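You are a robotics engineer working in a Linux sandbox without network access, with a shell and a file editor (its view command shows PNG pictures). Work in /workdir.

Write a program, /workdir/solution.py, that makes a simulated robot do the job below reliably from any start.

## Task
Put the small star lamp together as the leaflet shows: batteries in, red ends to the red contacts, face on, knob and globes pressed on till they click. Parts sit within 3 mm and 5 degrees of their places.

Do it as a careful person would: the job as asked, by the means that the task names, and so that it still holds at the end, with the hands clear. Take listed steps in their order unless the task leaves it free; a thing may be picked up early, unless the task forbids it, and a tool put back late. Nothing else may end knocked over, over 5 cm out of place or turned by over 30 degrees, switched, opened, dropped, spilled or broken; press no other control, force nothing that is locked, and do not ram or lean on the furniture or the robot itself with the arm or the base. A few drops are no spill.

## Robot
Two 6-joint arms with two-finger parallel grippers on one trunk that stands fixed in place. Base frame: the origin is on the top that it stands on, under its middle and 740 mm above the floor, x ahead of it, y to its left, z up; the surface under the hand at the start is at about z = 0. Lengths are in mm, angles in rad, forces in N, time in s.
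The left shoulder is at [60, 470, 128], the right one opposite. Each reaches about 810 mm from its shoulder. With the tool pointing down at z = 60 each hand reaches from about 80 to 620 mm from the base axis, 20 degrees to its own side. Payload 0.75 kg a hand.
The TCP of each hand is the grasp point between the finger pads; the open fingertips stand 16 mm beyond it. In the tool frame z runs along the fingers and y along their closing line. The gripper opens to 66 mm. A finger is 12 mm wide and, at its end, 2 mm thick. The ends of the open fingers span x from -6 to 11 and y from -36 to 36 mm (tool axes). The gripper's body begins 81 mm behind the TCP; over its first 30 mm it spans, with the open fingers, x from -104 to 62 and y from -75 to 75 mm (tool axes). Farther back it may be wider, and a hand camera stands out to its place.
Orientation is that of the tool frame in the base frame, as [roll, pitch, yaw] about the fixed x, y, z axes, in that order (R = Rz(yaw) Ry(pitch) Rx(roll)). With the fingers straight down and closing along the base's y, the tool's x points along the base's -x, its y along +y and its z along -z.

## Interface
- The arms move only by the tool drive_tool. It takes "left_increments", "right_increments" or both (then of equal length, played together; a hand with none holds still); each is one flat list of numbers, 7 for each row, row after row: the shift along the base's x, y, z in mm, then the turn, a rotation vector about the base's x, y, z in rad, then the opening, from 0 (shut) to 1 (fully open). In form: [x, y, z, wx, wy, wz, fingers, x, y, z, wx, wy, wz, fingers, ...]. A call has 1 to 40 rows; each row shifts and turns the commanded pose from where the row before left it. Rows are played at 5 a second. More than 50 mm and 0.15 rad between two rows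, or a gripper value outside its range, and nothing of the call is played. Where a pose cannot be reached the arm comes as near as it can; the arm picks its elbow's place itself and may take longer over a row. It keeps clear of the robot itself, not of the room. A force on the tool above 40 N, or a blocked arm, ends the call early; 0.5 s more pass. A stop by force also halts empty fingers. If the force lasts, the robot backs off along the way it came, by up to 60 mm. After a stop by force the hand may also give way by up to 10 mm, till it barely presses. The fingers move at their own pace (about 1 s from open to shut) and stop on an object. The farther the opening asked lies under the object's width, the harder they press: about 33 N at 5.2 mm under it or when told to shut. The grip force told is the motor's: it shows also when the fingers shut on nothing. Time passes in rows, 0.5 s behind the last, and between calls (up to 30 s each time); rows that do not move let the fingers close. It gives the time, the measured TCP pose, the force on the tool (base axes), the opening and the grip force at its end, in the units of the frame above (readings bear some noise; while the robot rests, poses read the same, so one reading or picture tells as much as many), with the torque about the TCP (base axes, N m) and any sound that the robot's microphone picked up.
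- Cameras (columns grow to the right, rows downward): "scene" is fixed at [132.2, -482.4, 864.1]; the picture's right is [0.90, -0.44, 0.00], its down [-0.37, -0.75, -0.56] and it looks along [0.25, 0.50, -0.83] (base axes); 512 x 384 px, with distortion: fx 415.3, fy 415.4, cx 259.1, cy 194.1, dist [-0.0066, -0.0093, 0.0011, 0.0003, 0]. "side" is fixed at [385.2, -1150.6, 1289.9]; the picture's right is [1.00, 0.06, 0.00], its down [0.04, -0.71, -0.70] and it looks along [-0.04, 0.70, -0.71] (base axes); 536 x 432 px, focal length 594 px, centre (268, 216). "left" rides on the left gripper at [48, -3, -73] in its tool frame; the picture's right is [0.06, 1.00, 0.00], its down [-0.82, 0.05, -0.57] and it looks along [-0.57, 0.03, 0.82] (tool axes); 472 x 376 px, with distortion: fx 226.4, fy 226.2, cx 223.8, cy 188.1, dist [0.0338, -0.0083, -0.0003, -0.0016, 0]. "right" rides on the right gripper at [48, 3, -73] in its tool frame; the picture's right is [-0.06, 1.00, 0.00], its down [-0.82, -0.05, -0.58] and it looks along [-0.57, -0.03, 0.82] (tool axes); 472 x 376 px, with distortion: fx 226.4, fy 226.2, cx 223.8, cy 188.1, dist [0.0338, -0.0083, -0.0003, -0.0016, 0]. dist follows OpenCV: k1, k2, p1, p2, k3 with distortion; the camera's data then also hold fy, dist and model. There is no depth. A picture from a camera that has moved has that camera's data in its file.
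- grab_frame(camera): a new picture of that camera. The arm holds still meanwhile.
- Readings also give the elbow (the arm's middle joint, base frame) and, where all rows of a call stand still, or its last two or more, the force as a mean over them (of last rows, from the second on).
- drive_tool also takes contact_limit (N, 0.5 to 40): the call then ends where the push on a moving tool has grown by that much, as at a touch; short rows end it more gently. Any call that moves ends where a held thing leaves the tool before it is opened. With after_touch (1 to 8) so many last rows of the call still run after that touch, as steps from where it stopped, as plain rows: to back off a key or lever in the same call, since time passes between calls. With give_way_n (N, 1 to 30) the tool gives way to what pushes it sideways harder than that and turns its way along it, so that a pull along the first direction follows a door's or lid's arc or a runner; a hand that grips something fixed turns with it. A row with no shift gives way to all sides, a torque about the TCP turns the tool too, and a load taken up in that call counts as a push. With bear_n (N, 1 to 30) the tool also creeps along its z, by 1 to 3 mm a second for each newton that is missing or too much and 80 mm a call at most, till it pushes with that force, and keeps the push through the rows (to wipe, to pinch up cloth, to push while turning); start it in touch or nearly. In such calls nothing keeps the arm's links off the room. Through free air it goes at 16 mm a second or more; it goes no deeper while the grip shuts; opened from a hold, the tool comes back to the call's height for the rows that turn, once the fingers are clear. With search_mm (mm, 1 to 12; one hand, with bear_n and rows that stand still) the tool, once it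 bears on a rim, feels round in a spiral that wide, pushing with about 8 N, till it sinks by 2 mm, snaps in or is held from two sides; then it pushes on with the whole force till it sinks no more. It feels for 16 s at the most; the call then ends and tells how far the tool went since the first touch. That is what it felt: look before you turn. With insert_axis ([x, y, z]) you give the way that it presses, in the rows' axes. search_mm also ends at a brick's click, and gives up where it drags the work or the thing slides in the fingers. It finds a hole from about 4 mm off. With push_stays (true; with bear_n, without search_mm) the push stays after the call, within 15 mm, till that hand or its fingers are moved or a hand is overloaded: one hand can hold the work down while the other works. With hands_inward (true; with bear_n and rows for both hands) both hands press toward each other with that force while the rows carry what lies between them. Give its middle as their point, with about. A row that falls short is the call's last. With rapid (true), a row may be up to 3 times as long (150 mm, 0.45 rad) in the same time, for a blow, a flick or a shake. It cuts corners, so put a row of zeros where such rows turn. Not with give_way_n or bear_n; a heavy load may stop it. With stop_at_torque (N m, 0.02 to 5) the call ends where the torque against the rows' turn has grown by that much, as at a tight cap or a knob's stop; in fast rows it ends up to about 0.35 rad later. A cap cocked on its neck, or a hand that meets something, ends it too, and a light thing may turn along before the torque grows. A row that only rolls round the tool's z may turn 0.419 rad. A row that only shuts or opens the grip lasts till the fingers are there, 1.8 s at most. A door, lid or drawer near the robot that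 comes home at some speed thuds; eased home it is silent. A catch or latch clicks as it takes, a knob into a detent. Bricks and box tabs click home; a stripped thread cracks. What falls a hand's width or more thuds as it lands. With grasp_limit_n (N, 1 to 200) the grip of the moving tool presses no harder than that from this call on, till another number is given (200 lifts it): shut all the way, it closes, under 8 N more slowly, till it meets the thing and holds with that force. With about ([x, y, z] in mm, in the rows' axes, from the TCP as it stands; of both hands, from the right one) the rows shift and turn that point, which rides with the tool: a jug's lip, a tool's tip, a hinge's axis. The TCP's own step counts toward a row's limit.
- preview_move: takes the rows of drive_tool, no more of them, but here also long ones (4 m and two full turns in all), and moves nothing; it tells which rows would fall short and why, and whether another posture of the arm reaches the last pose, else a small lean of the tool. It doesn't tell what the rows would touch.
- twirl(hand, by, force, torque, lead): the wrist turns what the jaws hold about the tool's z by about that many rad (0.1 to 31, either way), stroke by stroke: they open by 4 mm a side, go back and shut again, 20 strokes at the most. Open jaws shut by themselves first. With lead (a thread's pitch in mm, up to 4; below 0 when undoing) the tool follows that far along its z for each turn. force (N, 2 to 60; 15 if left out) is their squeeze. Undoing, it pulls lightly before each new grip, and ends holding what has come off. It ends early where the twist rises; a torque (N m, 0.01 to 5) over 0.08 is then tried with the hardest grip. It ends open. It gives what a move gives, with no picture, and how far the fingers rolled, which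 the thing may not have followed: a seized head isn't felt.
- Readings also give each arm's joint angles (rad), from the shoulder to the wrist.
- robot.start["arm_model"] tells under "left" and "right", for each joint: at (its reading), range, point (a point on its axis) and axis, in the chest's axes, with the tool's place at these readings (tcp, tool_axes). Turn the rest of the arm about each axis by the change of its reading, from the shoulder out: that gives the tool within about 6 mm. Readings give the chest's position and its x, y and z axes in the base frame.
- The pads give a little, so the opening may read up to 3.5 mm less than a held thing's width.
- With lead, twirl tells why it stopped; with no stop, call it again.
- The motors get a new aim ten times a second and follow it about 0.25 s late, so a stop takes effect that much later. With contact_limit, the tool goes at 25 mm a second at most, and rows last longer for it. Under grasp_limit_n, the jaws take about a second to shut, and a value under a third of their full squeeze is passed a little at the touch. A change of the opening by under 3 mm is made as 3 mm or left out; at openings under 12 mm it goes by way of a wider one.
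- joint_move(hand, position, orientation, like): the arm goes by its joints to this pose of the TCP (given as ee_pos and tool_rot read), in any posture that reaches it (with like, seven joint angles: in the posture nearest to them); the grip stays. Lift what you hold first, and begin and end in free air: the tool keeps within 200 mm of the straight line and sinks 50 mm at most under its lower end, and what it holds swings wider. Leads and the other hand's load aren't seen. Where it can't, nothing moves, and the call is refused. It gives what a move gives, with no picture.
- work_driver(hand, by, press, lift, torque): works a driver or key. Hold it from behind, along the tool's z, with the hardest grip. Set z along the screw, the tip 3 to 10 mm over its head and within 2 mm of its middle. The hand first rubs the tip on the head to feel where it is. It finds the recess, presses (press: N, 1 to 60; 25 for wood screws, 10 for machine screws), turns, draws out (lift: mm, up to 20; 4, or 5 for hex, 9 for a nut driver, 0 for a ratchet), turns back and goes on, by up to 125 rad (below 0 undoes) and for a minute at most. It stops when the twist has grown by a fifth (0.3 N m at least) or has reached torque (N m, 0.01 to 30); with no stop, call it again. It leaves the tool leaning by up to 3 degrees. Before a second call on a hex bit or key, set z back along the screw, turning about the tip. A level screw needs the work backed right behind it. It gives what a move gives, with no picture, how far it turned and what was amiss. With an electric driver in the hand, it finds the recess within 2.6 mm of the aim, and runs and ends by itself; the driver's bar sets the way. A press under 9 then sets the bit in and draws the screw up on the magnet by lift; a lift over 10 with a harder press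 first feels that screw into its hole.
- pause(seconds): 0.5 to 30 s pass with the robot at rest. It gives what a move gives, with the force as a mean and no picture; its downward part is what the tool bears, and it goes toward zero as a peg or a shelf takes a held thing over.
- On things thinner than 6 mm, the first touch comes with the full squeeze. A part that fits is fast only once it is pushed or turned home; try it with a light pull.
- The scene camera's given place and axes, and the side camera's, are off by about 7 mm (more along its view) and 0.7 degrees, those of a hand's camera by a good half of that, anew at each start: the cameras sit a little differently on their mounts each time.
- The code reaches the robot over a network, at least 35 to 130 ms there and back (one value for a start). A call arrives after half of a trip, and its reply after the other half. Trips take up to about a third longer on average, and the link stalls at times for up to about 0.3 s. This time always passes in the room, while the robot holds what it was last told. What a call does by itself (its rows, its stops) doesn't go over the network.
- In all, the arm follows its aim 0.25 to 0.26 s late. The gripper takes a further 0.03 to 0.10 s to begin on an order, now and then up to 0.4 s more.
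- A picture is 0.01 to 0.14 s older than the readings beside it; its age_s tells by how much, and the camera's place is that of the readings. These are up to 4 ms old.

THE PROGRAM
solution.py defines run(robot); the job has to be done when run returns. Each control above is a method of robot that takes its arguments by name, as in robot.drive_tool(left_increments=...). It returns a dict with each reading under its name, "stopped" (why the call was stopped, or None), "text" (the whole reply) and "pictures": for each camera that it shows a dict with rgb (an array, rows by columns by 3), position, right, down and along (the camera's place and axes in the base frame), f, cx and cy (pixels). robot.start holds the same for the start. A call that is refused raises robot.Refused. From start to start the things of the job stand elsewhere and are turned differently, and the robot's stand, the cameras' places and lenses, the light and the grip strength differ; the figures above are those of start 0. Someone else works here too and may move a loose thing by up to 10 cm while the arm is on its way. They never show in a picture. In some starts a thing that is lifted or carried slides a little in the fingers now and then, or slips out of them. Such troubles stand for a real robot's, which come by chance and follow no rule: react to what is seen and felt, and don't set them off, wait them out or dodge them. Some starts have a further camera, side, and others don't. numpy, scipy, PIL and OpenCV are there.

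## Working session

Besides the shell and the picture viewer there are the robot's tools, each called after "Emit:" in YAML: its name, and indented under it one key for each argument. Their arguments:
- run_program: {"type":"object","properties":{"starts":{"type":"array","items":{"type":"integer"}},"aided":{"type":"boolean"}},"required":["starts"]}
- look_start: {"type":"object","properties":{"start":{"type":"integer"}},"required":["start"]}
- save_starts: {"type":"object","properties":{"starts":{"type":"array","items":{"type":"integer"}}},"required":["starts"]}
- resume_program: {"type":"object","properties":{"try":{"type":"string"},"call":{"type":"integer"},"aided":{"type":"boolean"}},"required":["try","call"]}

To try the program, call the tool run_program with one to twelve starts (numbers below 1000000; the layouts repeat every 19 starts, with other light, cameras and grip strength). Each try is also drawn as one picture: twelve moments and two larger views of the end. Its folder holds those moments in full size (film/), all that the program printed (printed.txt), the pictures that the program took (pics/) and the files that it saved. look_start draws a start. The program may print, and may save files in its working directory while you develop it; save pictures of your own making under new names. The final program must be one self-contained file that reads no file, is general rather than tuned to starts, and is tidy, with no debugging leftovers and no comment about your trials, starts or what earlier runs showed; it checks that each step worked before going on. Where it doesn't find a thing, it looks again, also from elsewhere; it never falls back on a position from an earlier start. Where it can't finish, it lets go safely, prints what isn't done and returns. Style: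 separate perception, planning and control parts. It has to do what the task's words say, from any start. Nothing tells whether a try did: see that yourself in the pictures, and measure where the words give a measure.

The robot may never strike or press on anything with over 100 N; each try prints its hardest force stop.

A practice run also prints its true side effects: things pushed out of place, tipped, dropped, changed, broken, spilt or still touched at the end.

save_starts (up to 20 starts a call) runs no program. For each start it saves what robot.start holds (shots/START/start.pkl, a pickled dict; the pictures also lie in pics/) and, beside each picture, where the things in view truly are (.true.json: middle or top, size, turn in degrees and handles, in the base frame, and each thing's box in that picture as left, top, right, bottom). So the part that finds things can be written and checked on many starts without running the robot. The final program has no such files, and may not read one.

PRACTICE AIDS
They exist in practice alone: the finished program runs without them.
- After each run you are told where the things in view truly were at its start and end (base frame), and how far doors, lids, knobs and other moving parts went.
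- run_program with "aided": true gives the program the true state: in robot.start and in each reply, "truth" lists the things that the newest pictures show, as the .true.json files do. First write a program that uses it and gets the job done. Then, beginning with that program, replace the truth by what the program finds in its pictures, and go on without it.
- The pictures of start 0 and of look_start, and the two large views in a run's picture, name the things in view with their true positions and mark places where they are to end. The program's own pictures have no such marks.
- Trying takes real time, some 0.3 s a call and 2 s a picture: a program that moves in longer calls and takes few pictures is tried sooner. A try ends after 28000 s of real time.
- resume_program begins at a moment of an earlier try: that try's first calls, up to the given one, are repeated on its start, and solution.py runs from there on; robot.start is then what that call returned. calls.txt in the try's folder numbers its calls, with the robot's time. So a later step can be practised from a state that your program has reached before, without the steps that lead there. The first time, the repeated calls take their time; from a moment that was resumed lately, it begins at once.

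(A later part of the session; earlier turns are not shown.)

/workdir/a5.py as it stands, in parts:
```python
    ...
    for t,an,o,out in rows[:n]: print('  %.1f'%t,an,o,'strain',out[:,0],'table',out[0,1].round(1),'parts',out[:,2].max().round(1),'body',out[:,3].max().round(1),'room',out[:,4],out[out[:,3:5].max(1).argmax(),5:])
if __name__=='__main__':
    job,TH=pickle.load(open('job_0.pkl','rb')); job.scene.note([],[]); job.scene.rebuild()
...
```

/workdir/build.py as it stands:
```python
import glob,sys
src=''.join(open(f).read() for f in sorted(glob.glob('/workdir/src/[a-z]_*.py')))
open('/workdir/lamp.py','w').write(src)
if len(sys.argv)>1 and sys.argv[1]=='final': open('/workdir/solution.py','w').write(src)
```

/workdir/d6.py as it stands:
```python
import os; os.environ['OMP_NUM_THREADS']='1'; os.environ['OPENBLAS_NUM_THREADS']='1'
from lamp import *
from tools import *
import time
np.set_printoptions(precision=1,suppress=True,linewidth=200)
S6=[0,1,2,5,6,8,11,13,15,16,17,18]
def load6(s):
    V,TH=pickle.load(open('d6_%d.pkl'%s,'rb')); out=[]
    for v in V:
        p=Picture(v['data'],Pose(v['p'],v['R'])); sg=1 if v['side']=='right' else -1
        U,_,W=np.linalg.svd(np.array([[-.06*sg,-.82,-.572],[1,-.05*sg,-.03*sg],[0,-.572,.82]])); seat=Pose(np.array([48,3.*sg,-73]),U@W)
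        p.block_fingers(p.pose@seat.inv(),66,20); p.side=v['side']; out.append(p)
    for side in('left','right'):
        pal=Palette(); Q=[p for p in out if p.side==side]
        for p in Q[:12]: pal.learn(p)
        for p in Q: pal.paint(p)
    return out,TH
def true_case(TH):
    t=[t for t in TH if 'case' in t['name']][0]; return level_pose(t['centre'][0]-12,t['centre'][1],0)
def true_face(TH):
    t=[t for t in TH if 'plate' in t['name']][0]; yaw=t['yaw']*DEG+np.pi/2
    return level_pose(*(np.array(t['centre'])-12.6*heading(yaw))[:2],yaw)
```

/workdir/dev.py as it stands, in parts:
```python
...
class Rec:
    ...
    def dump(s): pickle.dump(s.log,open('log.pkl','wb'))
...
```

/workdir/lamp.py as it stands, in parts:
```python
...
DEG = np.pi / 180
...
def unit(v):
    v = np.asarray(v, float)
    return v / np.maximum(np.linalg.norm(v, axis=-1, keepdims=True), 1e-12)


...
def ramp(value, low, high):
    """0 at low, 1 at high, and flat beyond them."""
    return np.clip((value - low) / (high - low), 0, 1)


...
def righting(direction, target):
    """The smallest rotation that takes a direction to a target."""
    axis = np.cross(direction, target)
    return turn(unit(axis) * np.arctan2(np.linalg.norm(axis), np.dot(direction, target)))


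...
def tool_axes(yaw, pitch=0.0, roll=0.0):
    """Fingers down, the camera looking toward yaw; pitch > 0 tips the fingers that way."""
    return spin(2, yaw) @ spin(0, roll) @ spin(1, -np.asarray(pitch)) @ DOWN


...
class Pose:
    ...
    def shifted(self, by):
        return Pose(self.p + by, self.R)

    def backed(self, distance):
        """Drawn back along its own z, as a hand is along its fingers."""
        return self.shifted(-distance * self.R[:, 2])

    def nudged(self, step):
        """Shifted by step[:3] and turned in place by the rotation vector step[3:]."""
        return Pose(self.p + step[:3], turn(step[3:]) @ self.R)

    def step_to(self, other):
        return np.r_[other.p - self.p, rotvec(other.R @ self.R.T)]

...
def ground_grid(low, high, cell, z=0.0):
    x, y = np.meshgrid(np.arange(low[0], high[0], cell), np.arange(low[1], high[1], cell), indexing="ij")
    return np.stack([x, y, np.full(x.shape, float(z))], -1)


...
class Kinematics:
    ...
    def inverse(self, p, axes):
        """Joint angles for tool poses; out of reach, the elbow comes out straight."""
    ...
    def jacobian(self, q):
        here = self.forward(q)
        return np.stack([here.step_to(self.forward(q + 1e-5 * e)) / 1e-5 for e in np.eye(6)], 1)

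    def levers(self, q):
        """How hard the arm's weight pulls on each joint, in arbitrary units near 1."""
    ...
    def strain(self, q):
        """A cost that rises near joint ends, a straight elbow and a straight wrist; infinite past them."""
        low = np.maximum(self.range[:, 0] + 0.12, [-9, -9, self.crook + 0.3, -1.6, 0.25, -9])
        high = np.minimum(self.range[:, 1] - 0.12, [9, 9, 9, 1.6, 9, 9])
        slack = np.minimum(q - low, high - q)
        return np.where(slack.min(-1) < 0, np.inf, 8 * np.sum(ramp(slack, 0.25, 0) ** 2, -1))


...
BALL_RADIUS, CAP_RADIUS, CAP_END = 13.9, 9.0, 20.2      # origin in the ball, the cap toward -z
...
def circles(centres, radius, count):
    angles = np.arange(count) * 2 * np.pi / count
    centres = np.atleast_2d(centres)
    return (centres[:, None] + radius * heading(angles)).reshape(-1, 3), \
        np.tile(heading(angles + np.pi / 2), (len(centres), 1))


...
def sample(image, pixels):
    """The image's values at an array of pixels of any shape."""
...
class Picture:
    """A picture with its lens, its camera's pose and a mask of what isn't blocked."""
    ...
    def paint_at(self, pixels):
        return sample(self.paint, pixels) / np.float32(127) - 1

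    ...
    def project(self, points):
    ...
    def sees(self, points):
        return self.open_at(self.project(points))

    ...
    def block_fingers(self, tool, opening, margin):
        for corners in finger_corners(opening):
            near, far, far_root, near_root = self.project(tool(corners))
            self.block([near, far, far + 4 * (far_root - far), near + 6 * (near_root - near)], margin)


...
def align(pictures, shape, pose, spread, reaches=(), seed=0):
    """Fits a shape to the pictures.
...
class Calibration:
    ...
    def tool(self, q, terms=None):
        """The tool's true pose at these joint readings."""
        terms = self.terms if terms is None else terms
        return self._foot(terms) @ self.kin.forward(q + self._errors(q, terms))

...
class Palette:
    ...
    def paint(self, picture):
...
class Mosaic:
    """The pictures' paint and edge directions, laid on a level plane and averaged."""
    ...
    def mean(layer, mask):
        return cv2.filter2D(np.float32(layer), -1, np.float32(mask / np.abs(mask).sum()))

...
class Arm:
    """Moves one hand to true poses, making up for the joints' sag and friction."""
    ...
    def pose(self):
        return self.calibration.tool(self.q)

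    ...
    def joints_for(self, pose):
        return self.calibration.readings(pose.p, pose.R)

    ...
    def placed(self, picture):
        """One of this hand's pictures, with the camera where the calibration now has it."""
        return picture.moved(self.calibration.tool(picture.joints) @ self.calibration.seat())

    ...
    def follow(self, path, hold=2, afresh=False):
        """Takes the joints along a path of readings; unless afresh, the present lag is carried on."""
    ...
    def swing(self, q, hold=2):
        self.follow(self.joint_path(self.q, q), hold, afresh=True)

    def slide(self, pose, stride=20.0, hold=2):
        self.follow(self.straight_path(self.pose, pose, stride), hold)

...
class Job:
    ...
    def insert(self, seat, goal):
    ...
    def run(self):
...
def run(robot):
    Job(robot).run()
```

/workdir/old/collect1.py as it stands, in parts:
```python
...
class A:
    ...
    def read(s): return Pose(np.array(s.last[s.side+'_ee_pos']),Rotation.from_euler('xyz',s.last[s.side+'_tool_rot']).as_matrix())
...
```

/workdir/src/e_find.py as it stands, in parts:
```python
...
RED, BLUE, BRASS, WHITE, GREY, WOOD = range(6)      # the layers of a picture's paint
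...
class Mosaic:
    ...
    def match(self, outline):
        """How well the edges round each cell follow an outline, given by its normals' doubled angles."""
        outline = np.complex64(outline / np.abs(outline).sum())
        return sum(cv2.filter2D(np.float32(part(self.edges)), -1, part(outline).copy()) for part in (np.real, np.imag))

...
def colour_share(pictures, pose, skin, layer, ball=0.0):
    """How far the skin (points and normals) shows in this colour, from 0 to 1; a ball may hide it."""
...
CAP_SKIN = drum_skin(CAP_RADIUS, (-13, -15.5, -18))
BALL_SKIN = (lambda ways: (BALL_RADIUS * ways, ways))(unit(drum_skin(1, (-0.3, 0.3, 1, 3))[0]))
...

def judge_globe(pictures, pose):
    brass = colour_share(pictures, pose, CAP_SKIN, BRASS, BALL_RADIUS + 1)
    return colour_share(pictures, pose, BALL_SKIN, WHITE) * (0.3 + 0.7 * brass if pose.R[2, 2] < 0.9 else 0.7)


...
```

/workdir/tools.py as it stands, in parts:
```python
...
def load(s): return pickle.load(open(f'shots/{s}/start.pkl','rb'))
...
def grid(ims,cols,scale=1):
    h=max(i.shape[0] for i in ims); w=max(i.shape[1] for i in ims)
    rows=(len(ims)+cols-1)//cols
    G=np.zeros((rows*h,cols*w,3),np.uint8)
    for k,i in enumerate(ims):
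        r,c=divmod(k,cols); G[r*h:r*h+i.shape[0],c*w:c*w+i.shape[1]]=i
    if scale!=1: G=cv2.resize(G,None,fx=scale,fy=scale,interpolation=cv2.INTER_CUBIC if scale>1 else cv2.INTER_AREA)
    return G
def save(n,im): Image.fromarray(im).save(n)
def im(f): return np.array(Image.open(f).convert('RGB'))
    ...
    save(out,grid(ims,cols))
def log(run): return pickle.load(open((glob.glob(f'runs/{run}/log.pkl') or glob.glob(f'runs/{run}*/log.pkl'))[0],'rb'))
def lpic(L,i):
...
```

View /workdir/runs/014_start0/film.png

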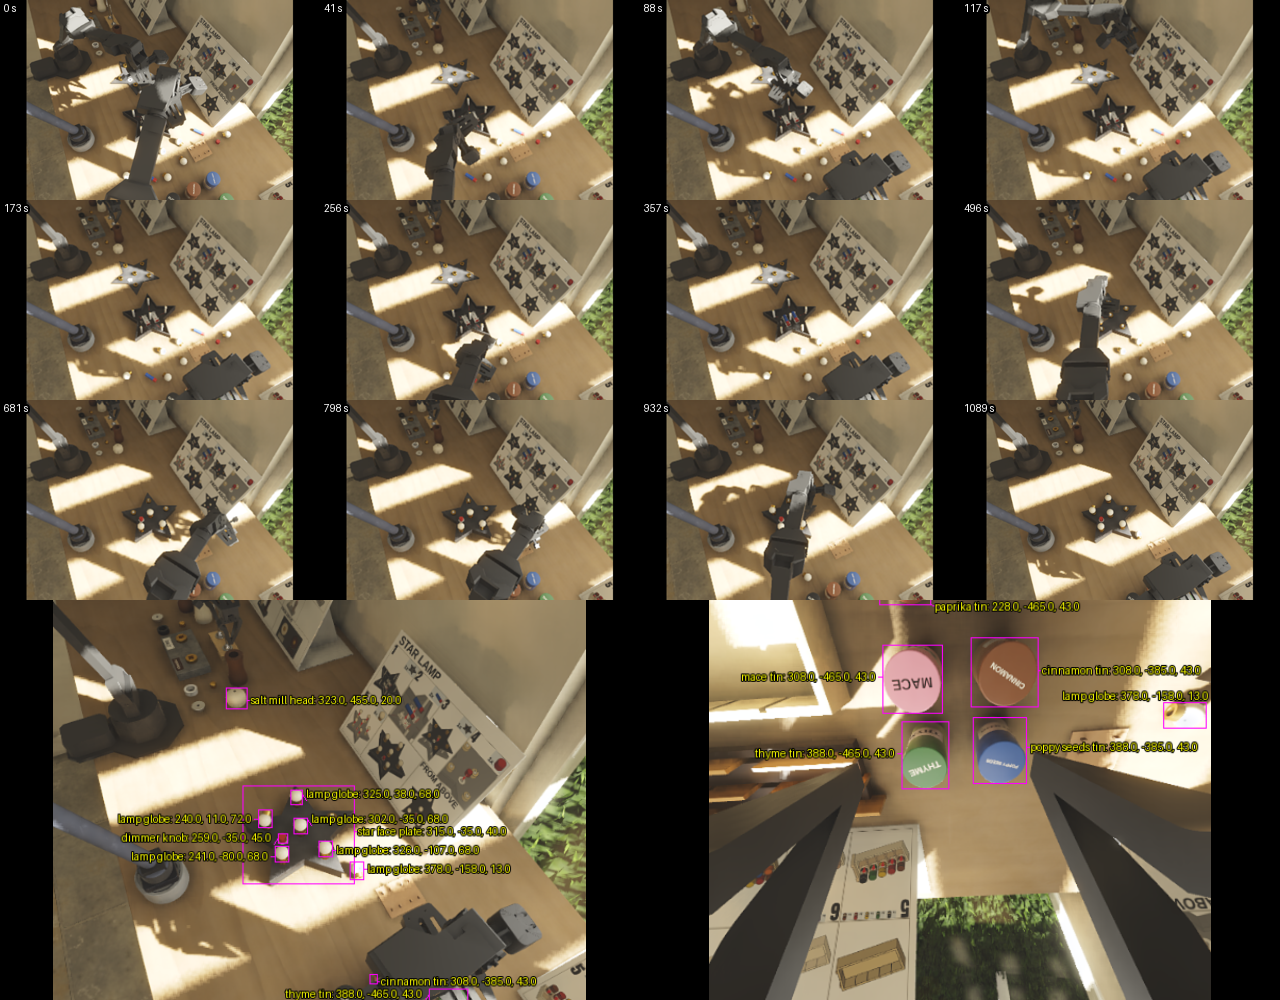

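```bash
cd /workdir && ls runs/014_start0 runs/014_start0/pics | head -24; python3 - <<'E'
from tools import *
import glob
fs=sorted(glob.glob('runs/014_start0/pics/*.png')); print(len(fs),[f.split('/')[-1] for f in fs[-8:]])
E
```

```text
runs/014_start0:
__pycache__
calls.txt
end.pkl.gz
film
film.png
lamp.py
log.pkl
pics
printed.txt
solution.py
survey1.pkl.gz
trace.txt

runs/014_start0/pics:
000_left.json
000_left.png
000_right.json
000_right.png
000_scene.json
000_scene.png
000_side.json
000_side.png
004_right.json
157 ['747_right.png', '751_right.png', '762_right.png', '764_right.png', '766_right.png', '774_right.png', '779_right.png', '781_right.png']
```

```bash
cd /workdir && cat > rv.py <<'E'
"""look at a run"""
from d6 import *
import gzip,re
def folder(run): return sorted(glob.glob('/workdir/runs/%s*'%run))[0] if not run.startswith('/') else run
def rlog(run): return pickle.load(open(folder(run)+'/log.pkl','rb'))
def looks(run):
    L=rlog(run)['looks']; fs=sorted([f for f in glob.glob(folder(run)+'/pics/*.png') if not os.path.basename(f).startswith('000')],key=lambda f:int(os.path.basename(f).split('_')[0]))
    fs=fs[len(fs)-len(L):]
    for l,f in zip(L,fs): l['file']=f
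    return {l['n']:l for l in L}
def job_of(run,name='end'): return pickle.load(gzip.open(folder(run)+'/%s.pkl.gz'%name))
def pic(l,job=None):
    p=Picture(dict(l['data'],rgb=im(l['file'])),Pose(l['p'],l['R']),l['q']); p.tool=Pose(*l['tool']); p.n=l['n']; p.side=l['side']
    if job:
        a=[a for a in job.arms if a.side==l['side']][0]; p=a.placed(p); p.tool=a.calibration.tool(l['q'])
        p.block_fingers(p.tool,l['width'],4); a.palette.paint(p)
    return p
def show(run,ns,cols=3,scale=1,crop=None,out='v/a.png'):
    L=looks(run); ims=[]
    for n in ns:
        n=min(L,key=lambda k:abs(k-n)); a=im(L[n]['file'])
        if crop: a=a[crop[1]:crop[3],crop[0]:crop[2]]
        a=cv2.resize(np.ascontiguousarray(a),None,fx=scale,fy=scale,interpolation=cv2.INTER_CUBIC); cv2.putText(a,str(n),(3,14),0,0.5,(0,255,0),1); ims.append(a)
    save(out,grid(ims,cols))
if __name__=='__main__':
    import sys; show(sys.argv[1],[int(x) for x in sys.argv[2:]])
E
python3 rv.py 014 455 459 486 600 604 616
```

```text
(no output)
```

View /workdir/v/a.png

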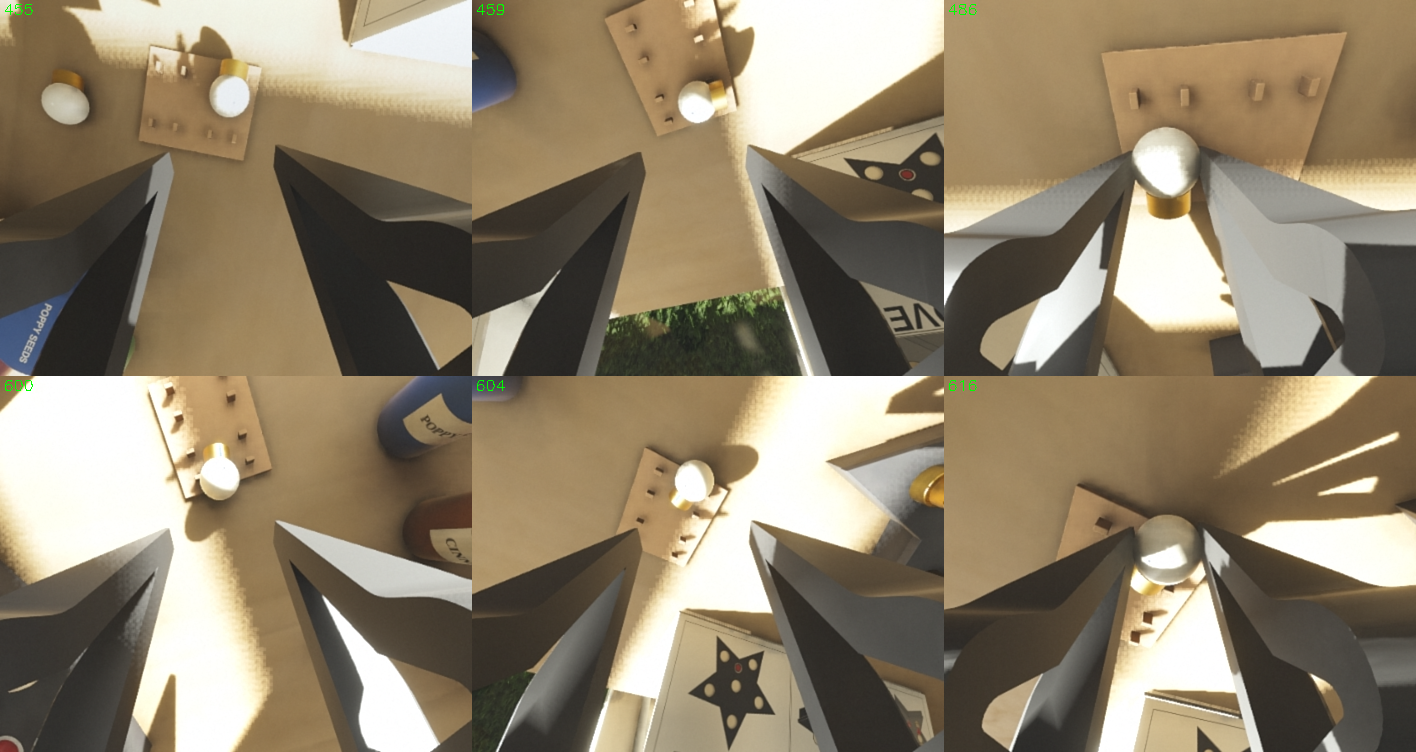

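```bash
cd /workdir && cat > s1.py <<'E'
from rv import *
import sys
np.set_printoptions(precision=2,suppress=True,linewidth=200)
class FR:
    def __init__(s,n): s.start=load(n)
def joint_log(run,start):
    L=rlog(run)['log']; arms={s:Arm(FR(start),s) for s in('left','right')}; out=[]
    for n,name,kw,r in L:
        if name!='drive_tool': continue
        side='left' if 'left_increments' in kw else 'right'; a=arms[side]; rows=np.reshape(kw[side+'_increments'],(-1,7)); path=[]
        for row in rows: a.aim=a.aim.nudged(row[:6]); path.append(a.kin.inverse(a.aim.p,a.aim.R))
        a.reply=r
        out.append(dict(n=n,side=side,path=np.array(path),q=a.q,rows=len(rows),t=r['time_s'],kin=a.kin,stopped=r['stopped']))
        if r['stopped']: a.aim=a.reading
    return out
if __name__=='__main__':
    J=joint_log('014',0); prev=None
    for j in J:
        if any(lo<=j['n']<=hi for lo,hi in((208,214),(229,234),(261,266),(338,343),(352,358),(177,183))):
            print(j['n'],j['rows'],'daim',(j['path'][-1]-prev['path'][-1])/DEG,'dq',(j['q']-prev['q'])/DEG,'lead',(j['path'][-1]-j['q'])/DEG+Arm.SAG*j['kin'].levers(j['q'])/DEG)
        prev=j
E
python3 s1.py
```

```text
177 3 daim [0. 0. 0. 0. 0. 0.] dq [-0.01 -0.13 -0.09 -0.    0.01 -0.  ] lead [-0.3  -0.63 -0.91  0.05  0.66  0.25]
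178 3 daim [ 0.6   2.64  1.6   0.11 -2.02 -0.99] dq [-0.02  1.66  0.01  0.4  -1.25 -0.47] lead [ 0.32  0.37  0.67 -0.24 -0.12 -0.27]
179 4 daim [ 0.24 -2.03  0.78 -0.57 -0.58  0.79] dq [ 0.11 -0.8   0.8  -0.4  -0.42 -0.1 ] lead [ 0.44 -0.87  0.65 -0.4  -0.27  0.62]
180 4 daim [ 0.12  1.79  0.    0.4  -0.15  0.24] dq [ 0.27 -0.01  0.6  -0.01 -0.36  0.28] lead [ 0.29  0.93  0.05  0.01 -0.06  0.58]
181 4 daim [-0.53  0.29 -1.42  0.13  0.4  -0.7 ] dq [ 0.02  0.28 -0.52  0.    0.13  0.  ] lead [-0.26  0.94 -0.85  0.13  0.21 -0.12]
182 4 daim [-0.17 -0.   -0.1   0.12  0.07 -0.04] dq [-0.03  0.06 -0.1   0.02  0.01 -0.01] lead [-0.4   0.89 -0.84  0.24  0.27 -0.16]
183 4 daim [-0.14 -1.56 -0.    0.1   0.06 -0.  ] dq [-0.48 -0.42 -0.03  0.61 -0.16 -0.17] lead [-0.07 -0.26 -0.81 -0.27  0.5   0.01]
209 3 daim [-0.47  0.43  1.42  0.53 -1.62 -0.75] dq [-0.    0.56  1.48  0.23 -2.01 -0.18] lead [-0.09  0.29  0.14  0.44  0.61 -0.35]
210 4 daim [-0.09 -1.72 -0.86 -0.    0.59  0.75] dq [ 0.03 -0.03 -0.46  0.35  0.99  0.  ] lead [-0.21 -1.4  -0.26  0.09  0.2   0.4 ]
211 4 daim [-0.12 -0.1   1.2  -0.61 -0.81  0.09] dq [-0.03 -0.02  0.26 -0.75 -0.6   0.17] lead [-0.29 -1.48  0.67  0.24 -0.01  0.32]
212 4 daim [-0.09 -0.08  0.13  0.71  0.   -0.74] dq [-0.01 -0.14  0.52  0.69 -0.12 -0.05] lead [-0.37 -1.42  0.28  0.25  0.1  -0.37]
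213 4 daim [-0.08  1.65 -1.19 -0.55  0.3   0.  ] dq [-0.03 -0.01 -0.21 -0.12  0.18 -0.12] lead [-0.42  0.23 -0.7  -0.17  0.22 -0.25]
214 4 daim [-0.05  0.06 -0.18 -0.15 -0.28  0.75] dq [-0.01  0.   -0.16 -0.52 -0.56  0.69] lead [-0.46  0.3  -0.71  0.2   0.5  -0.19]
229 3 daim [ 0.05  1.06  1.57  0.51 -2.75  0.08] dq [ 0.04  0.91  1.74  0.52 -2.72  0.33] lead [0.31 0.85 0.31 0.14 0.05 0.4 ]
230 4 daim [ 0.    0.15 -0.97 -0.58 -0.   -0.91] dq [ 0.04  0.27 -0.15 -0.55 -0.09 -0.41] lead [ 0.27  0.73 -0.51  0.11  0.14 -0.1 ]
231 4 daim [ 0.   -1.66 -0.    0.53  0.26  0.82] dq [ 0.01 -0.11 -0.12  0.34  0.28  0.4 ] lead [ 0.26 -0.81 -0.39  0.3   0.12  0.31]
232 4 daim [ 0.    0.    0.9  -0.37 -0.42 -0.91] dq [ 0.01 -0.21  0.3   0.   -0.49 -0.63] lead [ 0.25 -0.61  0.21 -0.08  0.2   0.04]
233 4 daim [-0.43  1.75 -1.   -0.1   0.48  1.04] dq [ 0.02  0.32 -0.07 -0.4   0.01  1.02] lead [-0.2   0.82 -0.71  0.23  0.66  0.06]
234 4 daim [-0.07 -1.66 -0.13  0.59  0.26 -1.3 ] dq [-0.04 -0.12 -0.31  0.8   0.74 -1.3 ] lead [-0.23 -0.72 -0.53  0.01  0.18  0.06]
261 3 daim [-1.33  2.51  1.85 -4.03 -3.32  3.56] dq [-1.26  3.    1.61 -4.21 -3.1   4.01] lead [-0.21 -0.12  0.59  0.03 -0.21  0.14]
262 4 daim [-0.07 -1.42  0.21  0.45 -0.24 -1.11] dq [-0.02 -0.8   0.28  0.44 -0.24 -0.45] lead [-0.26 -0.76  0.52  0.05 -0.21 -0.52]
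263 4 daim [-0.04  1.26 -0.87 -0.55  0.   -0.  ] dq [-0.14  0.48 -0.01 -0.66 -0.27  0.01] lead [-0.16  0.03 -0.35  0.15  0.06 -0.53]
264 4 daim [ 0.48 -1.11 -0.06  0.67  0.48  0.  ] dq [ 0.04 -0.26 -0.07  0.33  0.53 -0.21] lead [ 0.27 -0.83 -0.34  0.49  0.01 -0.32]
265 4 daim [ 0.05  1.04  0.    0.05 -0.46  0.87] dq [-0.04  0.08 -0.07  0.3  -0.53  0.6 ] lead [ 0.37  0.14 -0.27  0.24  0.08 -0.05]
266 4 daim [ 0.09  0.    0.88 -0.52  0.47 -1.05] dq [ 0.12  0.29  0.21 -0.52  0.5  -0.61] lead [ 0.34 -0.15  0.4   0.25  0.04 -0.49]
338 3 daim [-0.58  2.13  1.14  0.63 -3.2   0.94] dq [-0.01  2.23  0.61  0.63 -2.63  0.63] lead [-0.14  0.29  0.73  0.14 -0.47  0.45]
339 4 daim [-0.19 -1.12  0.52 -0.56 -0.57 -1.  ] dq [-0.24 -0.23  0.77  0.01 -0.79 -0.74] lead [-0.09 -0.61  0.47 -0.43 -0.25  0.19]
340 4 daim [ 0.43  1.17 -1.06 -0.29  0.43  1.05] dq [ 0.01  0.21 -0.1  -0.65 -0.01  0.91] lead [ 0.33  0.36 -0.48 -0.07  0.19  0.33]
341 4 daim [ 0.   -1.1  -0.16  0.64  0.23 -1.18] dq [-0.01 -0.23 -0.21  0.51  0.24 -0.92] lead [ 0.34 -0.51 -0.42  0.06  0.18  0.07]
342 4 daim [ 0.05  1.2   0.86 -0.43  0.    1.06] dq [ 0.19  0.32  0.01 -0.52  0.16  1.15] lead [ 0.21  0.37  0.42  0.15  0.02 -0.03]
343 4 daim [-0.52 -1.19  0.04  0.65 -0.37 -1.41] dq [-0.08 -0.19  0.02  0.82 -0.15 -1.61] lead [-0.23 -0.63  0.44 -0.01 -0.2   0.16]
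353 3 daim [ 0.    0.38  1.08 -0.52 -1.5   0.82] dq [-0.03  0.67  0.38 -0.37 -0.91  0.22] lead [-0.25  0.5   0.52 -0.07 -0.16  0.46]
354 4 daim [ 0.   -1.81  0.7   0.42 -0.59 -0.71] dq [-0.02 -0.33  0.6   0.04 -0.58 -0.  ] lead [-0.23 -0.98  0.62  0.31 -0.17 -0.25]
355 4 daim [ 0.    1.56  0.1   0.09  0.   -0.05] dq [-0.14 -0.03  0.49  0.5  -0.19 -0.28] lead [-0.09  0.61  0.23 -0.11  0.01 -0.02]
356 4 daim [ 0.55  0.07 -1.19 -0.69  0.38  0.89] dq [-0.02  0.02 -0.11 -0.52  0.17  0.06] lead [ 0.48  0.66 -0.85 -0.28  0.22  0.81]
357 4 daim [ 0.19  0.05 -0.28  0.39 -0.    0.17] dq [ 0.26  0.06 -0.45  0.01  0.03  0.33] lead [ 0.42  0.66 -0.68  0.1   0.2   0.64]
358 4 daim [-0.44  0.    0.97  0.1   0.   -0.82] dq [ 0.02  0.09 -0.02  0.41  0.25  0.01] lead [-0.05  0.57  0.32 -0.21 -0.05 -0.19]
```

```bash
cd /workdir && cat > x_settle.py <<'E'
import os; os.environ['OMP_NUM_THREADS']='1'
import sys; sys.path.insert(0,'/workdir')
from lamp import *
import pickle
SUB=np.array(list(itertools.product((0,1),repeat=6))[1:])
def step_for(a,miss,across,along,rot):
    W=1/np.array([across,across,along,rot,rot,rot]); J=a.kin.jacobian(a.q)*W[:,None]; m=miss*W; best=(np.inf,None)
    for s in SUB:
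        dq=np.linalg.lstsq(J*s,m,rcond=None)[0]*s
        sig=np.array([.1,.15,.15,.2,.13,.3])*DEG*s*np.where(dq*a.way<0,1.5,1)
        c=np.sum((m-J@dq)**2)+np.sum((J*sig)**2)
        if c<best[0]: best=(c,dq)
    return best[1]
def settle(a,pose,mode,across=0.6,along=1.5,tries=7):
    out=[]
    for _ in range(tries+1):
        miss=a.pose.step_to(pose); out.append(miss)
        if (np.hypot(*miss[:2])<across and abs(miss[2])<along and np.linalg.norm(miss[3:])<1.5*DEG) or _==tries: break
        if mode==0: a.follow([a.joints_for(pose)],3); continue
        dq=step_for(a,miss,across,along,1.2*DEG)
        if mode==1: a.follow([a.q+dq],3)
        if mode==2: a.follow([a.q+dq*k for k in(.5,.75,.9,1)],3)
        if mode==3:
            old=a.DRAG; a.DRAG=old*[1,1,1,.5,.5,.5]; a.follow([a.q+dq*.85],3); a.DRAG=old
    return np.array(out)
def run(robot):
    rng=np.random.default_rng(1); arms=[Arm(robot,s) for s in('right','left')]
    for a in arms: a.swing(a.joints_for(a.parked.shifted(0*Z)))
    res={m:[] for m in range(4)}; log=[]
    for a in arms:
        sg=np.sign(a.kin.shoulder[1])
        for k in range(9):
            P=Pose(np.array([rng.uniform(150,380),sg*rng.uniform(-30,250),150]),tool_axes(rng.uniform(-2,2),rng.choice([0,0,.4,-.4])))
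            if a.kin.strain(a.joints_for(P))>3 or a.kin.strain(a.joints_for(P.backed(40)))>3: continue
            a.swing(a.joints_for(P.backed(40)))
            for m in range(4):
                Q=P.shifted(rng.normal(size=3)); a.slide(Q.backed(40),hold=0); a.slide(Q.backed(14)); a.slide(Q)
                res[m].append(settle(a,Q,m))
        a.swing(a.joints_for(a.parked))
    pickle.dump(res,open('res.pkl','wb'))
E
cat > solution.py <<'E'
import sys; sys.path.insert(0,'/workdir')
import x_settle
def run(robot): x_settle.run(robot)
E
```

```text
(no output)
```

Emit:
run_program:
  starts: [0,4]

```text
start 0: the program ran to its end; ended at 627 s after 436 calls; force stops 0; side effects: none; picture: runs/015_start0/film.png
truly, at the start (base frame, mm): star face plate middle [348.0, 253.0, 10.0], turned -54.0 degrees; battery middle [199.0, -268.0, 7.0], turned -57.0 degrees; battery middle [467.0, -183.0, 7.0], turned -55.0 degrees; lamp globe middle [282.0, -191.0, 13.0], turned 32.0 degrees; lamp globe middle [340.0, -265.0, 13.0], turned 9.0 degrees; lamp globe middle [119.0, -220.0, 13.0], turned -68.0 degrees; lamp globe middle [566.0, -246.0, 13.0], turned 72.0 degrees; lamp globe middle [255.0, -293.0, 13.0], turned 26.0 degrees; lamp globe middle [364.0, -188.0, 13.0], turned -162.0 degrees; dimmer knob middle [515.0, -256.0, 7.0], turned -99.0 degrees; star lamp case middle [315.0, -30.0, 29.0], turned -90.0 degrees; cinnamon tin middle [308.0, -385.0, 43.0], turned -124.0 degrees; cloves tin middle [228.0, -385.0, 43.0], turned -56.0 degrees; battery card middle [426.0, -255.0, 6.0], turned -90.0 degrees; poppy seeds tin middle [388.0, -385.0, 43.0], turned -107.0 degrees; leaflet middle [631.0, 20.0, 133.0], turned -90.0 degrees
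truly, at the end (base frame, mm): star face plate middle [348.0, 253.0, 10.0], turned -54.0 degrees; battery middle [199.0, -268.0, 7.0], turned -57.0 degrees; battery middle [467.0, -183.0, 7.0], turned -55.0 degrees; lamp globe middle [282.0, -191.0, 13.0], turned 32.0 degrees; lamp globe middle [340.0, -265.0, 13.0], turned 9.0 degrees; lamp globe middle [119.0, -220.0, 13.0], turned -68.0 degrees; lamp globe middle [566.0, -246.0, 13.0], turned 72.0 degrees; lamp globe middle [255.0, -293.0, 13.0], turned 26.0 degrees; lamp globe middle [364.0, -188.0, 13.0], turned -162.0 degrees; dimmer knob middle [515.0, -256.0, 7.0], turned -99.0 degrees; mace tin middle [308.0, -465.0, 43.0], turned -90.0 degrees; cinnamon tin middle [308.0, -385.0, 43.0], turned -124.0 degrees; thyme tin middle [388.0, -465.0, 43.0], turned -73.0 degrees; poppy seeds tin middle [388.0, -385.0, 43.0], turned -107.0 degrees; salt mill head middle [323.0, 455.0, 20.0], turned 90.0 degrees; pepper mill barrel middle [358.0, 540.0, 46.0], turned 90.0 degrees

start 4: the program ran to its end; ended at 573 s after 391 calls; force stops 0; side effects: none; picture: runs/015_start4/film.png
truly, at the start (base frame, mm): star face plate middle [303.0, 268.0, 10.0], turned -177.0 degrees; battery middle [254.0, -263.0, 7.0], turned 175.0 degrees; battery middle [274.0, -213.0, 7.0], turned 8.0 degrees; lamp globe middle [130.0, -188.0, 13.0], turned -94.0 degrees; lamp globe middle [196.0, -259.0, 13.0], turned 175.0 degrees; lamp globe middle [319.0, -311.0, 13.0], turned -67.0 degrees; lamp globe middle [469.0, -185.0, 13.0], turned -20.0 degrees; lamp globe middle [100.0, -263.0, 13.0], turned -134.0 degrees; lamp globe middle [344.0, -227.0, 13.0], turned -180.0 degrees; dimmer knob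 middle [548.0, -249.0, 7.0], turned -72.0 degrees; cinnamon tin middle [308.0, -385.0, 43.0], turned -124.0 degrees; star lamp case middle [315.0, -30.0, 29.0], turned -90.0 degrees; poppy seeds tin middle [388.0, -385.0, 43.0], turned -107.0 degrees; cloves tin middle [228.0, -385.0, 43.0], turned -56.0 degrees; mace tin middle [308.0, -465.0, 43.0], turned -90.0 degrees; thyme tin middle [388.0, -465.0, 43.0], turned -73.0 degrees
truly, at the end (base frame, mm): star face plate middle [303.0, 268.0, 10.0], turned -177.0 degrees; battery middle [254.0, -263.0, 7.0], turned 175.0 degrees; battery middle [274.0, -213.0, 7.0], turned 8.0 degrees; lamp globe middle [130.0, -188.0, 13.0], turned -94.0 degrees; lamp globe middle [196.0, -259.0, 13.0], turned 175.0 degrees; lamp globe middle [319.0, -311.0, 13.0], turned -67.0 degrees; lamp globe middle [469.0, -185.0, 13.0], turned -20.0 degrees; lamp globe middle [100.0, -263.0, 13.0], turned -134.0 degrees; lamp globe middle [344.0, -227.0, 13.0], turned -180.0 degrees; dimmer knob middle [548.0, -249.0, 7.0], turned -72.0 degrees; mace tin middle [308.0, -465.0, 43.0], turned -90.0 degrees; cinnamon tin middle [308.0, -385.0, 43.0], turned -124.0 degrees; thyme tin middle [388.0, -465.0, 43.0], turned -73.0 degrees; poppy seeds tin middle [388.0, -385.0, 43.0], turned -107.0 degrees; salt mill head middle [323.0, 455.0, 20.0], turned 90.0 degrees; pepper mill barrel middle [358.0, 540.0, 46.0], turned 90.0 degrees
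```

```bash
cd /workdir && cat > s2.py <<'E'
import pickle,numpy as np,glob,sys
np.set_printoptions(precision=2,suppress=True,linewidth=200)
R=[pickle.load(open(f,'rb')) for f in glob.glob('runs/%s_*/res.pkl'%sys.argv[1])]
for m in R[0]:
    S=sum((r[m] for r in R),[]); n=np.array([len(s)-1 for s in S]); lat=lambda v:np.hypot(v[0],v[1])
    print(m,len(S),'steps',np.bincount(n,minlength=8),'rms lat by step',np.array([np.sqrt(np.mean([lat(s[min(k,len(s)-1)])**2 for s in S])) for k in range(8)]),'z',np.array([np.sqrt(np.mean([s[min(k,len(s)-1)][2]**2 for s in S])) for k in (0,1,2,4,7)]),'max',max(lat(s[-1]) for s in S).round(1),'rot',max(np.linalg.norm(s[-1][3:]) for s in S)*57.3)
E
python3 s2.py 015
```

```text
0 32 steps [8 6 3 4 2 2 0 7] rms lat by step [1.17 0.86 0.83 0.79 0.75 0.66 0.64 0.58] z [0.81 0.99 1.16 0.89 0.78] max 1.8 rot 0.6324224307925616
1 32 steps [8 3 4 3 1 2 2 9] rms lat by step [1.04 1.01 0.9  0.73 0.77 0.64 0.61 0.55] z [0.93 1.46 1.19 1.1  0.89] max 1.2 rot 1.2538038652902868
2 32 steps [8 1 6 1 4 3 1 8] rms lat by step [1.07 1.05 1.01 0.9  0.75 0.67 0.64 0.7 ] z [0.85 1.73 1.28 0.97 1.11] max 1.8 rot 1.1155597590327895
3 32 steps [9 4 3 4 2 2 2 6] rms lat by step [1.08 0.91 0.94 0.72 0.62 0.65 0.48 0.54] z [0.83 1.27 1.02 0.7  0.83] max 1.4 rot 1.1110370042218272
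```

```bash
cd /workdir && python3 - <<'E'
f='src/e_find.py'; s=open(f).read()
s=s.replace('''def judge_globe(pictures, pose):
    brass = colour_share(pictures, pose, CAP_SKIN, BRASS, BALL_RADIUS + 1)
    return colour_share(pictures, pose, BALL_SKIN, WHITE) * (0.3 + 0.7 * brass if pose.R[2, 2] < 0.9 else 0.7)
''','''def stray_brass(picture, pose):
    """How clearly, from 0 to 1, a cap shows beside a globe's ball where by this pose there is none."""
    sight = unit(pose.p - picture.pose.p)
    ring = pose.p + np.stack([circles(0 * Z, radius, 36)[0] for radius in (15.3, 16.8, 18.3)]) @ righting(Z, sight).T
    aside = np.linalg.norm(np.cross(ring - pose(-16 * Z), sight), axis=-1) > CAP_RADIUS + 5
    brass = picture.paint_at(picture.project(ring))[..., BRASS].clip(0) * aside * picture.sees(ring)
    return ndimage.uniform_filter1d(brass.mean(0), 4, mode="wrap").max()


def judge_globe(pictures, pose):
    white = colour_share(pictures, pose, BALL_SKIN, WHITE)
    if pose.R[2, 2] < 0.9:
        return white * (0.3 + 0.7 * colour_share(pictures, pose, CAP_SKIN, BRASS, BALL_RADIUS + 1))
    return white * 0.7 * ramp(np.mean([stray_brass(picture, pose) for picture in pictures] or 1), 0.5, 0.15)
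''')
open(f,'w').write(s)
E
python3 build.py; cat > s3.py <<'E'
from rv import *
job=job_of('014'); L=looks('014'); out=[]
for line in open(folder('014')+'/trace.txt'):
    m=re.match(r'(\d+) +(track|measure) g\((-?\d+),(-?\d+),([\d.]+) (L )?',line)
    if m:
        n=int(m[1]); p=pic(L[n],job); c=np.array([float(m[3]),float(m[4]),float(m[5])])
        f=align([p],ball_shape,Pose(c,np.eye(3)),[2,2,.01,.001,.001,.001],(6,))
        out.append((bool(m[6]),'%d:%.2f'%(n,stray_brass(p,f.pose))))
    m=re.match(r'(\d+) +hand loose \[(.*?)\]',line)
    if m and int(m[1])>253:
        n=int(m[1]); p=pic(L[n],job); p.free[:]=255; c=p.tool(np.array(m[2].split(),float))
        out.append((2,'%d:%.2f'%(n,stray_brass(p,Pose(c,np.eye(3))))))
for k in(0,1,2): print(k,*[o for l,o in out if l==k])
E
python3 s3.py
```

```text
0 280:0.00 282:0.00 284:0.00 333:0.00 335:0.00 337:0.33 393:0.00 395:0.07 397:0.04 455:1.00 459:0.90 461:0.75 463:0.75 477:0.99 479:1.00 481:1.00 519:0.75 521:1.00 523:1.00 600:0.64 604:0.52 606:0.59 608:0.42 708:0.00 710:0.00 712:0.00
1 256:0.95 258:1.00 260:1.00 307:0.96 309:1.00 311:1.00 369:0.42 371:0.55 373:0.26 429:0.08 431:0.44 433:0.65 572:0.96 574:1.00 576:1.00 660:1.00 662:1.00 664:1.00 682:0.96 684:0.99 686:1.00
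2 268:1.00 271:0.00 289:0.12 293:0.00 295:0.00 319:1.00 323:0.00 345:0.04 350:0.03 352:0.00 380:0.25 384:0.00 405:0.00 409:0.14 411:0.28 437:0.82 441:0.90 486:0.90 491:1.00 493:1.00 508:0.00 531:0.88 536:0.93 538:1.00 584:0.95 587:0.43 616:0.65 621:0.76 623:0.54 669:1.00 673:1.00 694:1.00 698:0.00 720:0.00 725:0.09 727:0.00
```

```bash
cd /workdir && cat > s4.py <<'E'
from rv import *
def edge_map(P):
    m=Mosaic(P,WORKSPACE[0]+[0,150,0],WORKSPACE[1]-[50,200,0],2,2); e=np.abs(m.edges)
    a=np.uint8(255*np.clip(e*1.5,0,1))[::-1,::-1]; return np.dstack([a]*3)
job=job_of('014','survey1'); L=looks('014'); P=[pic(l,job) for n,l in L.items() if n<=99]
ims=[edge_map(P)]
for s in (1,2,5,6,8): ims.append(edge_map(load6(s)[0]))
save('v/a.png',grid(ims,3))
E
python3 s4.py
```

```text
(no output)
```

View /workdir/v/a.png

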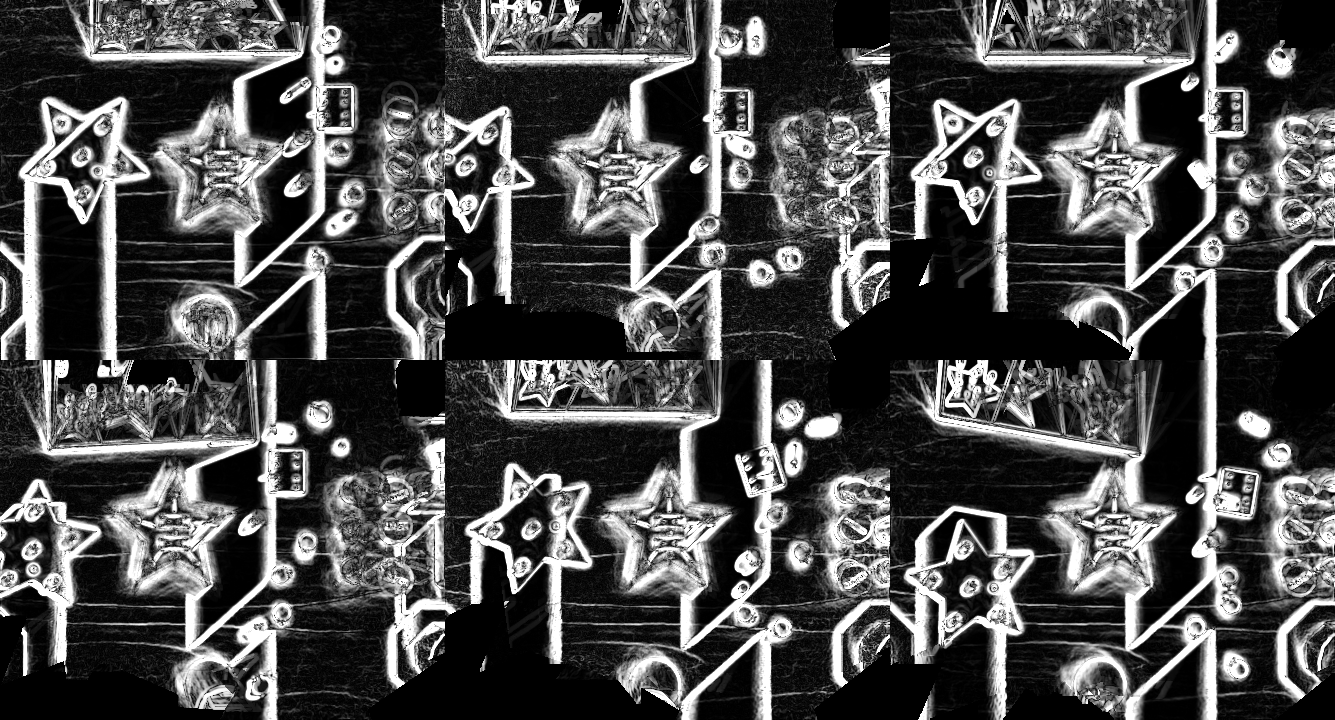

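```bash
cd /workdir && cat > s5.py <<'E'
from rv import *
job=job_of('014'); L=looks('014'); ims=[]
for n,z in((572,4),(572,12),(486,4),(486,12),(149,4),(149,12)):
    p=pic(L[n],job); g=ground_grid((432-60,-251-60),(432+60,-251+60),.3,z); a=sample(p.rgb,p.project(g)).copy()
    for k in range(0,400,100): a[k,:]//=2; a[:,k]//=2
    ims.append(a)
save('v/a.png',grid(ims,3))
E
python3 s5.py
```

```text
(no output)
```

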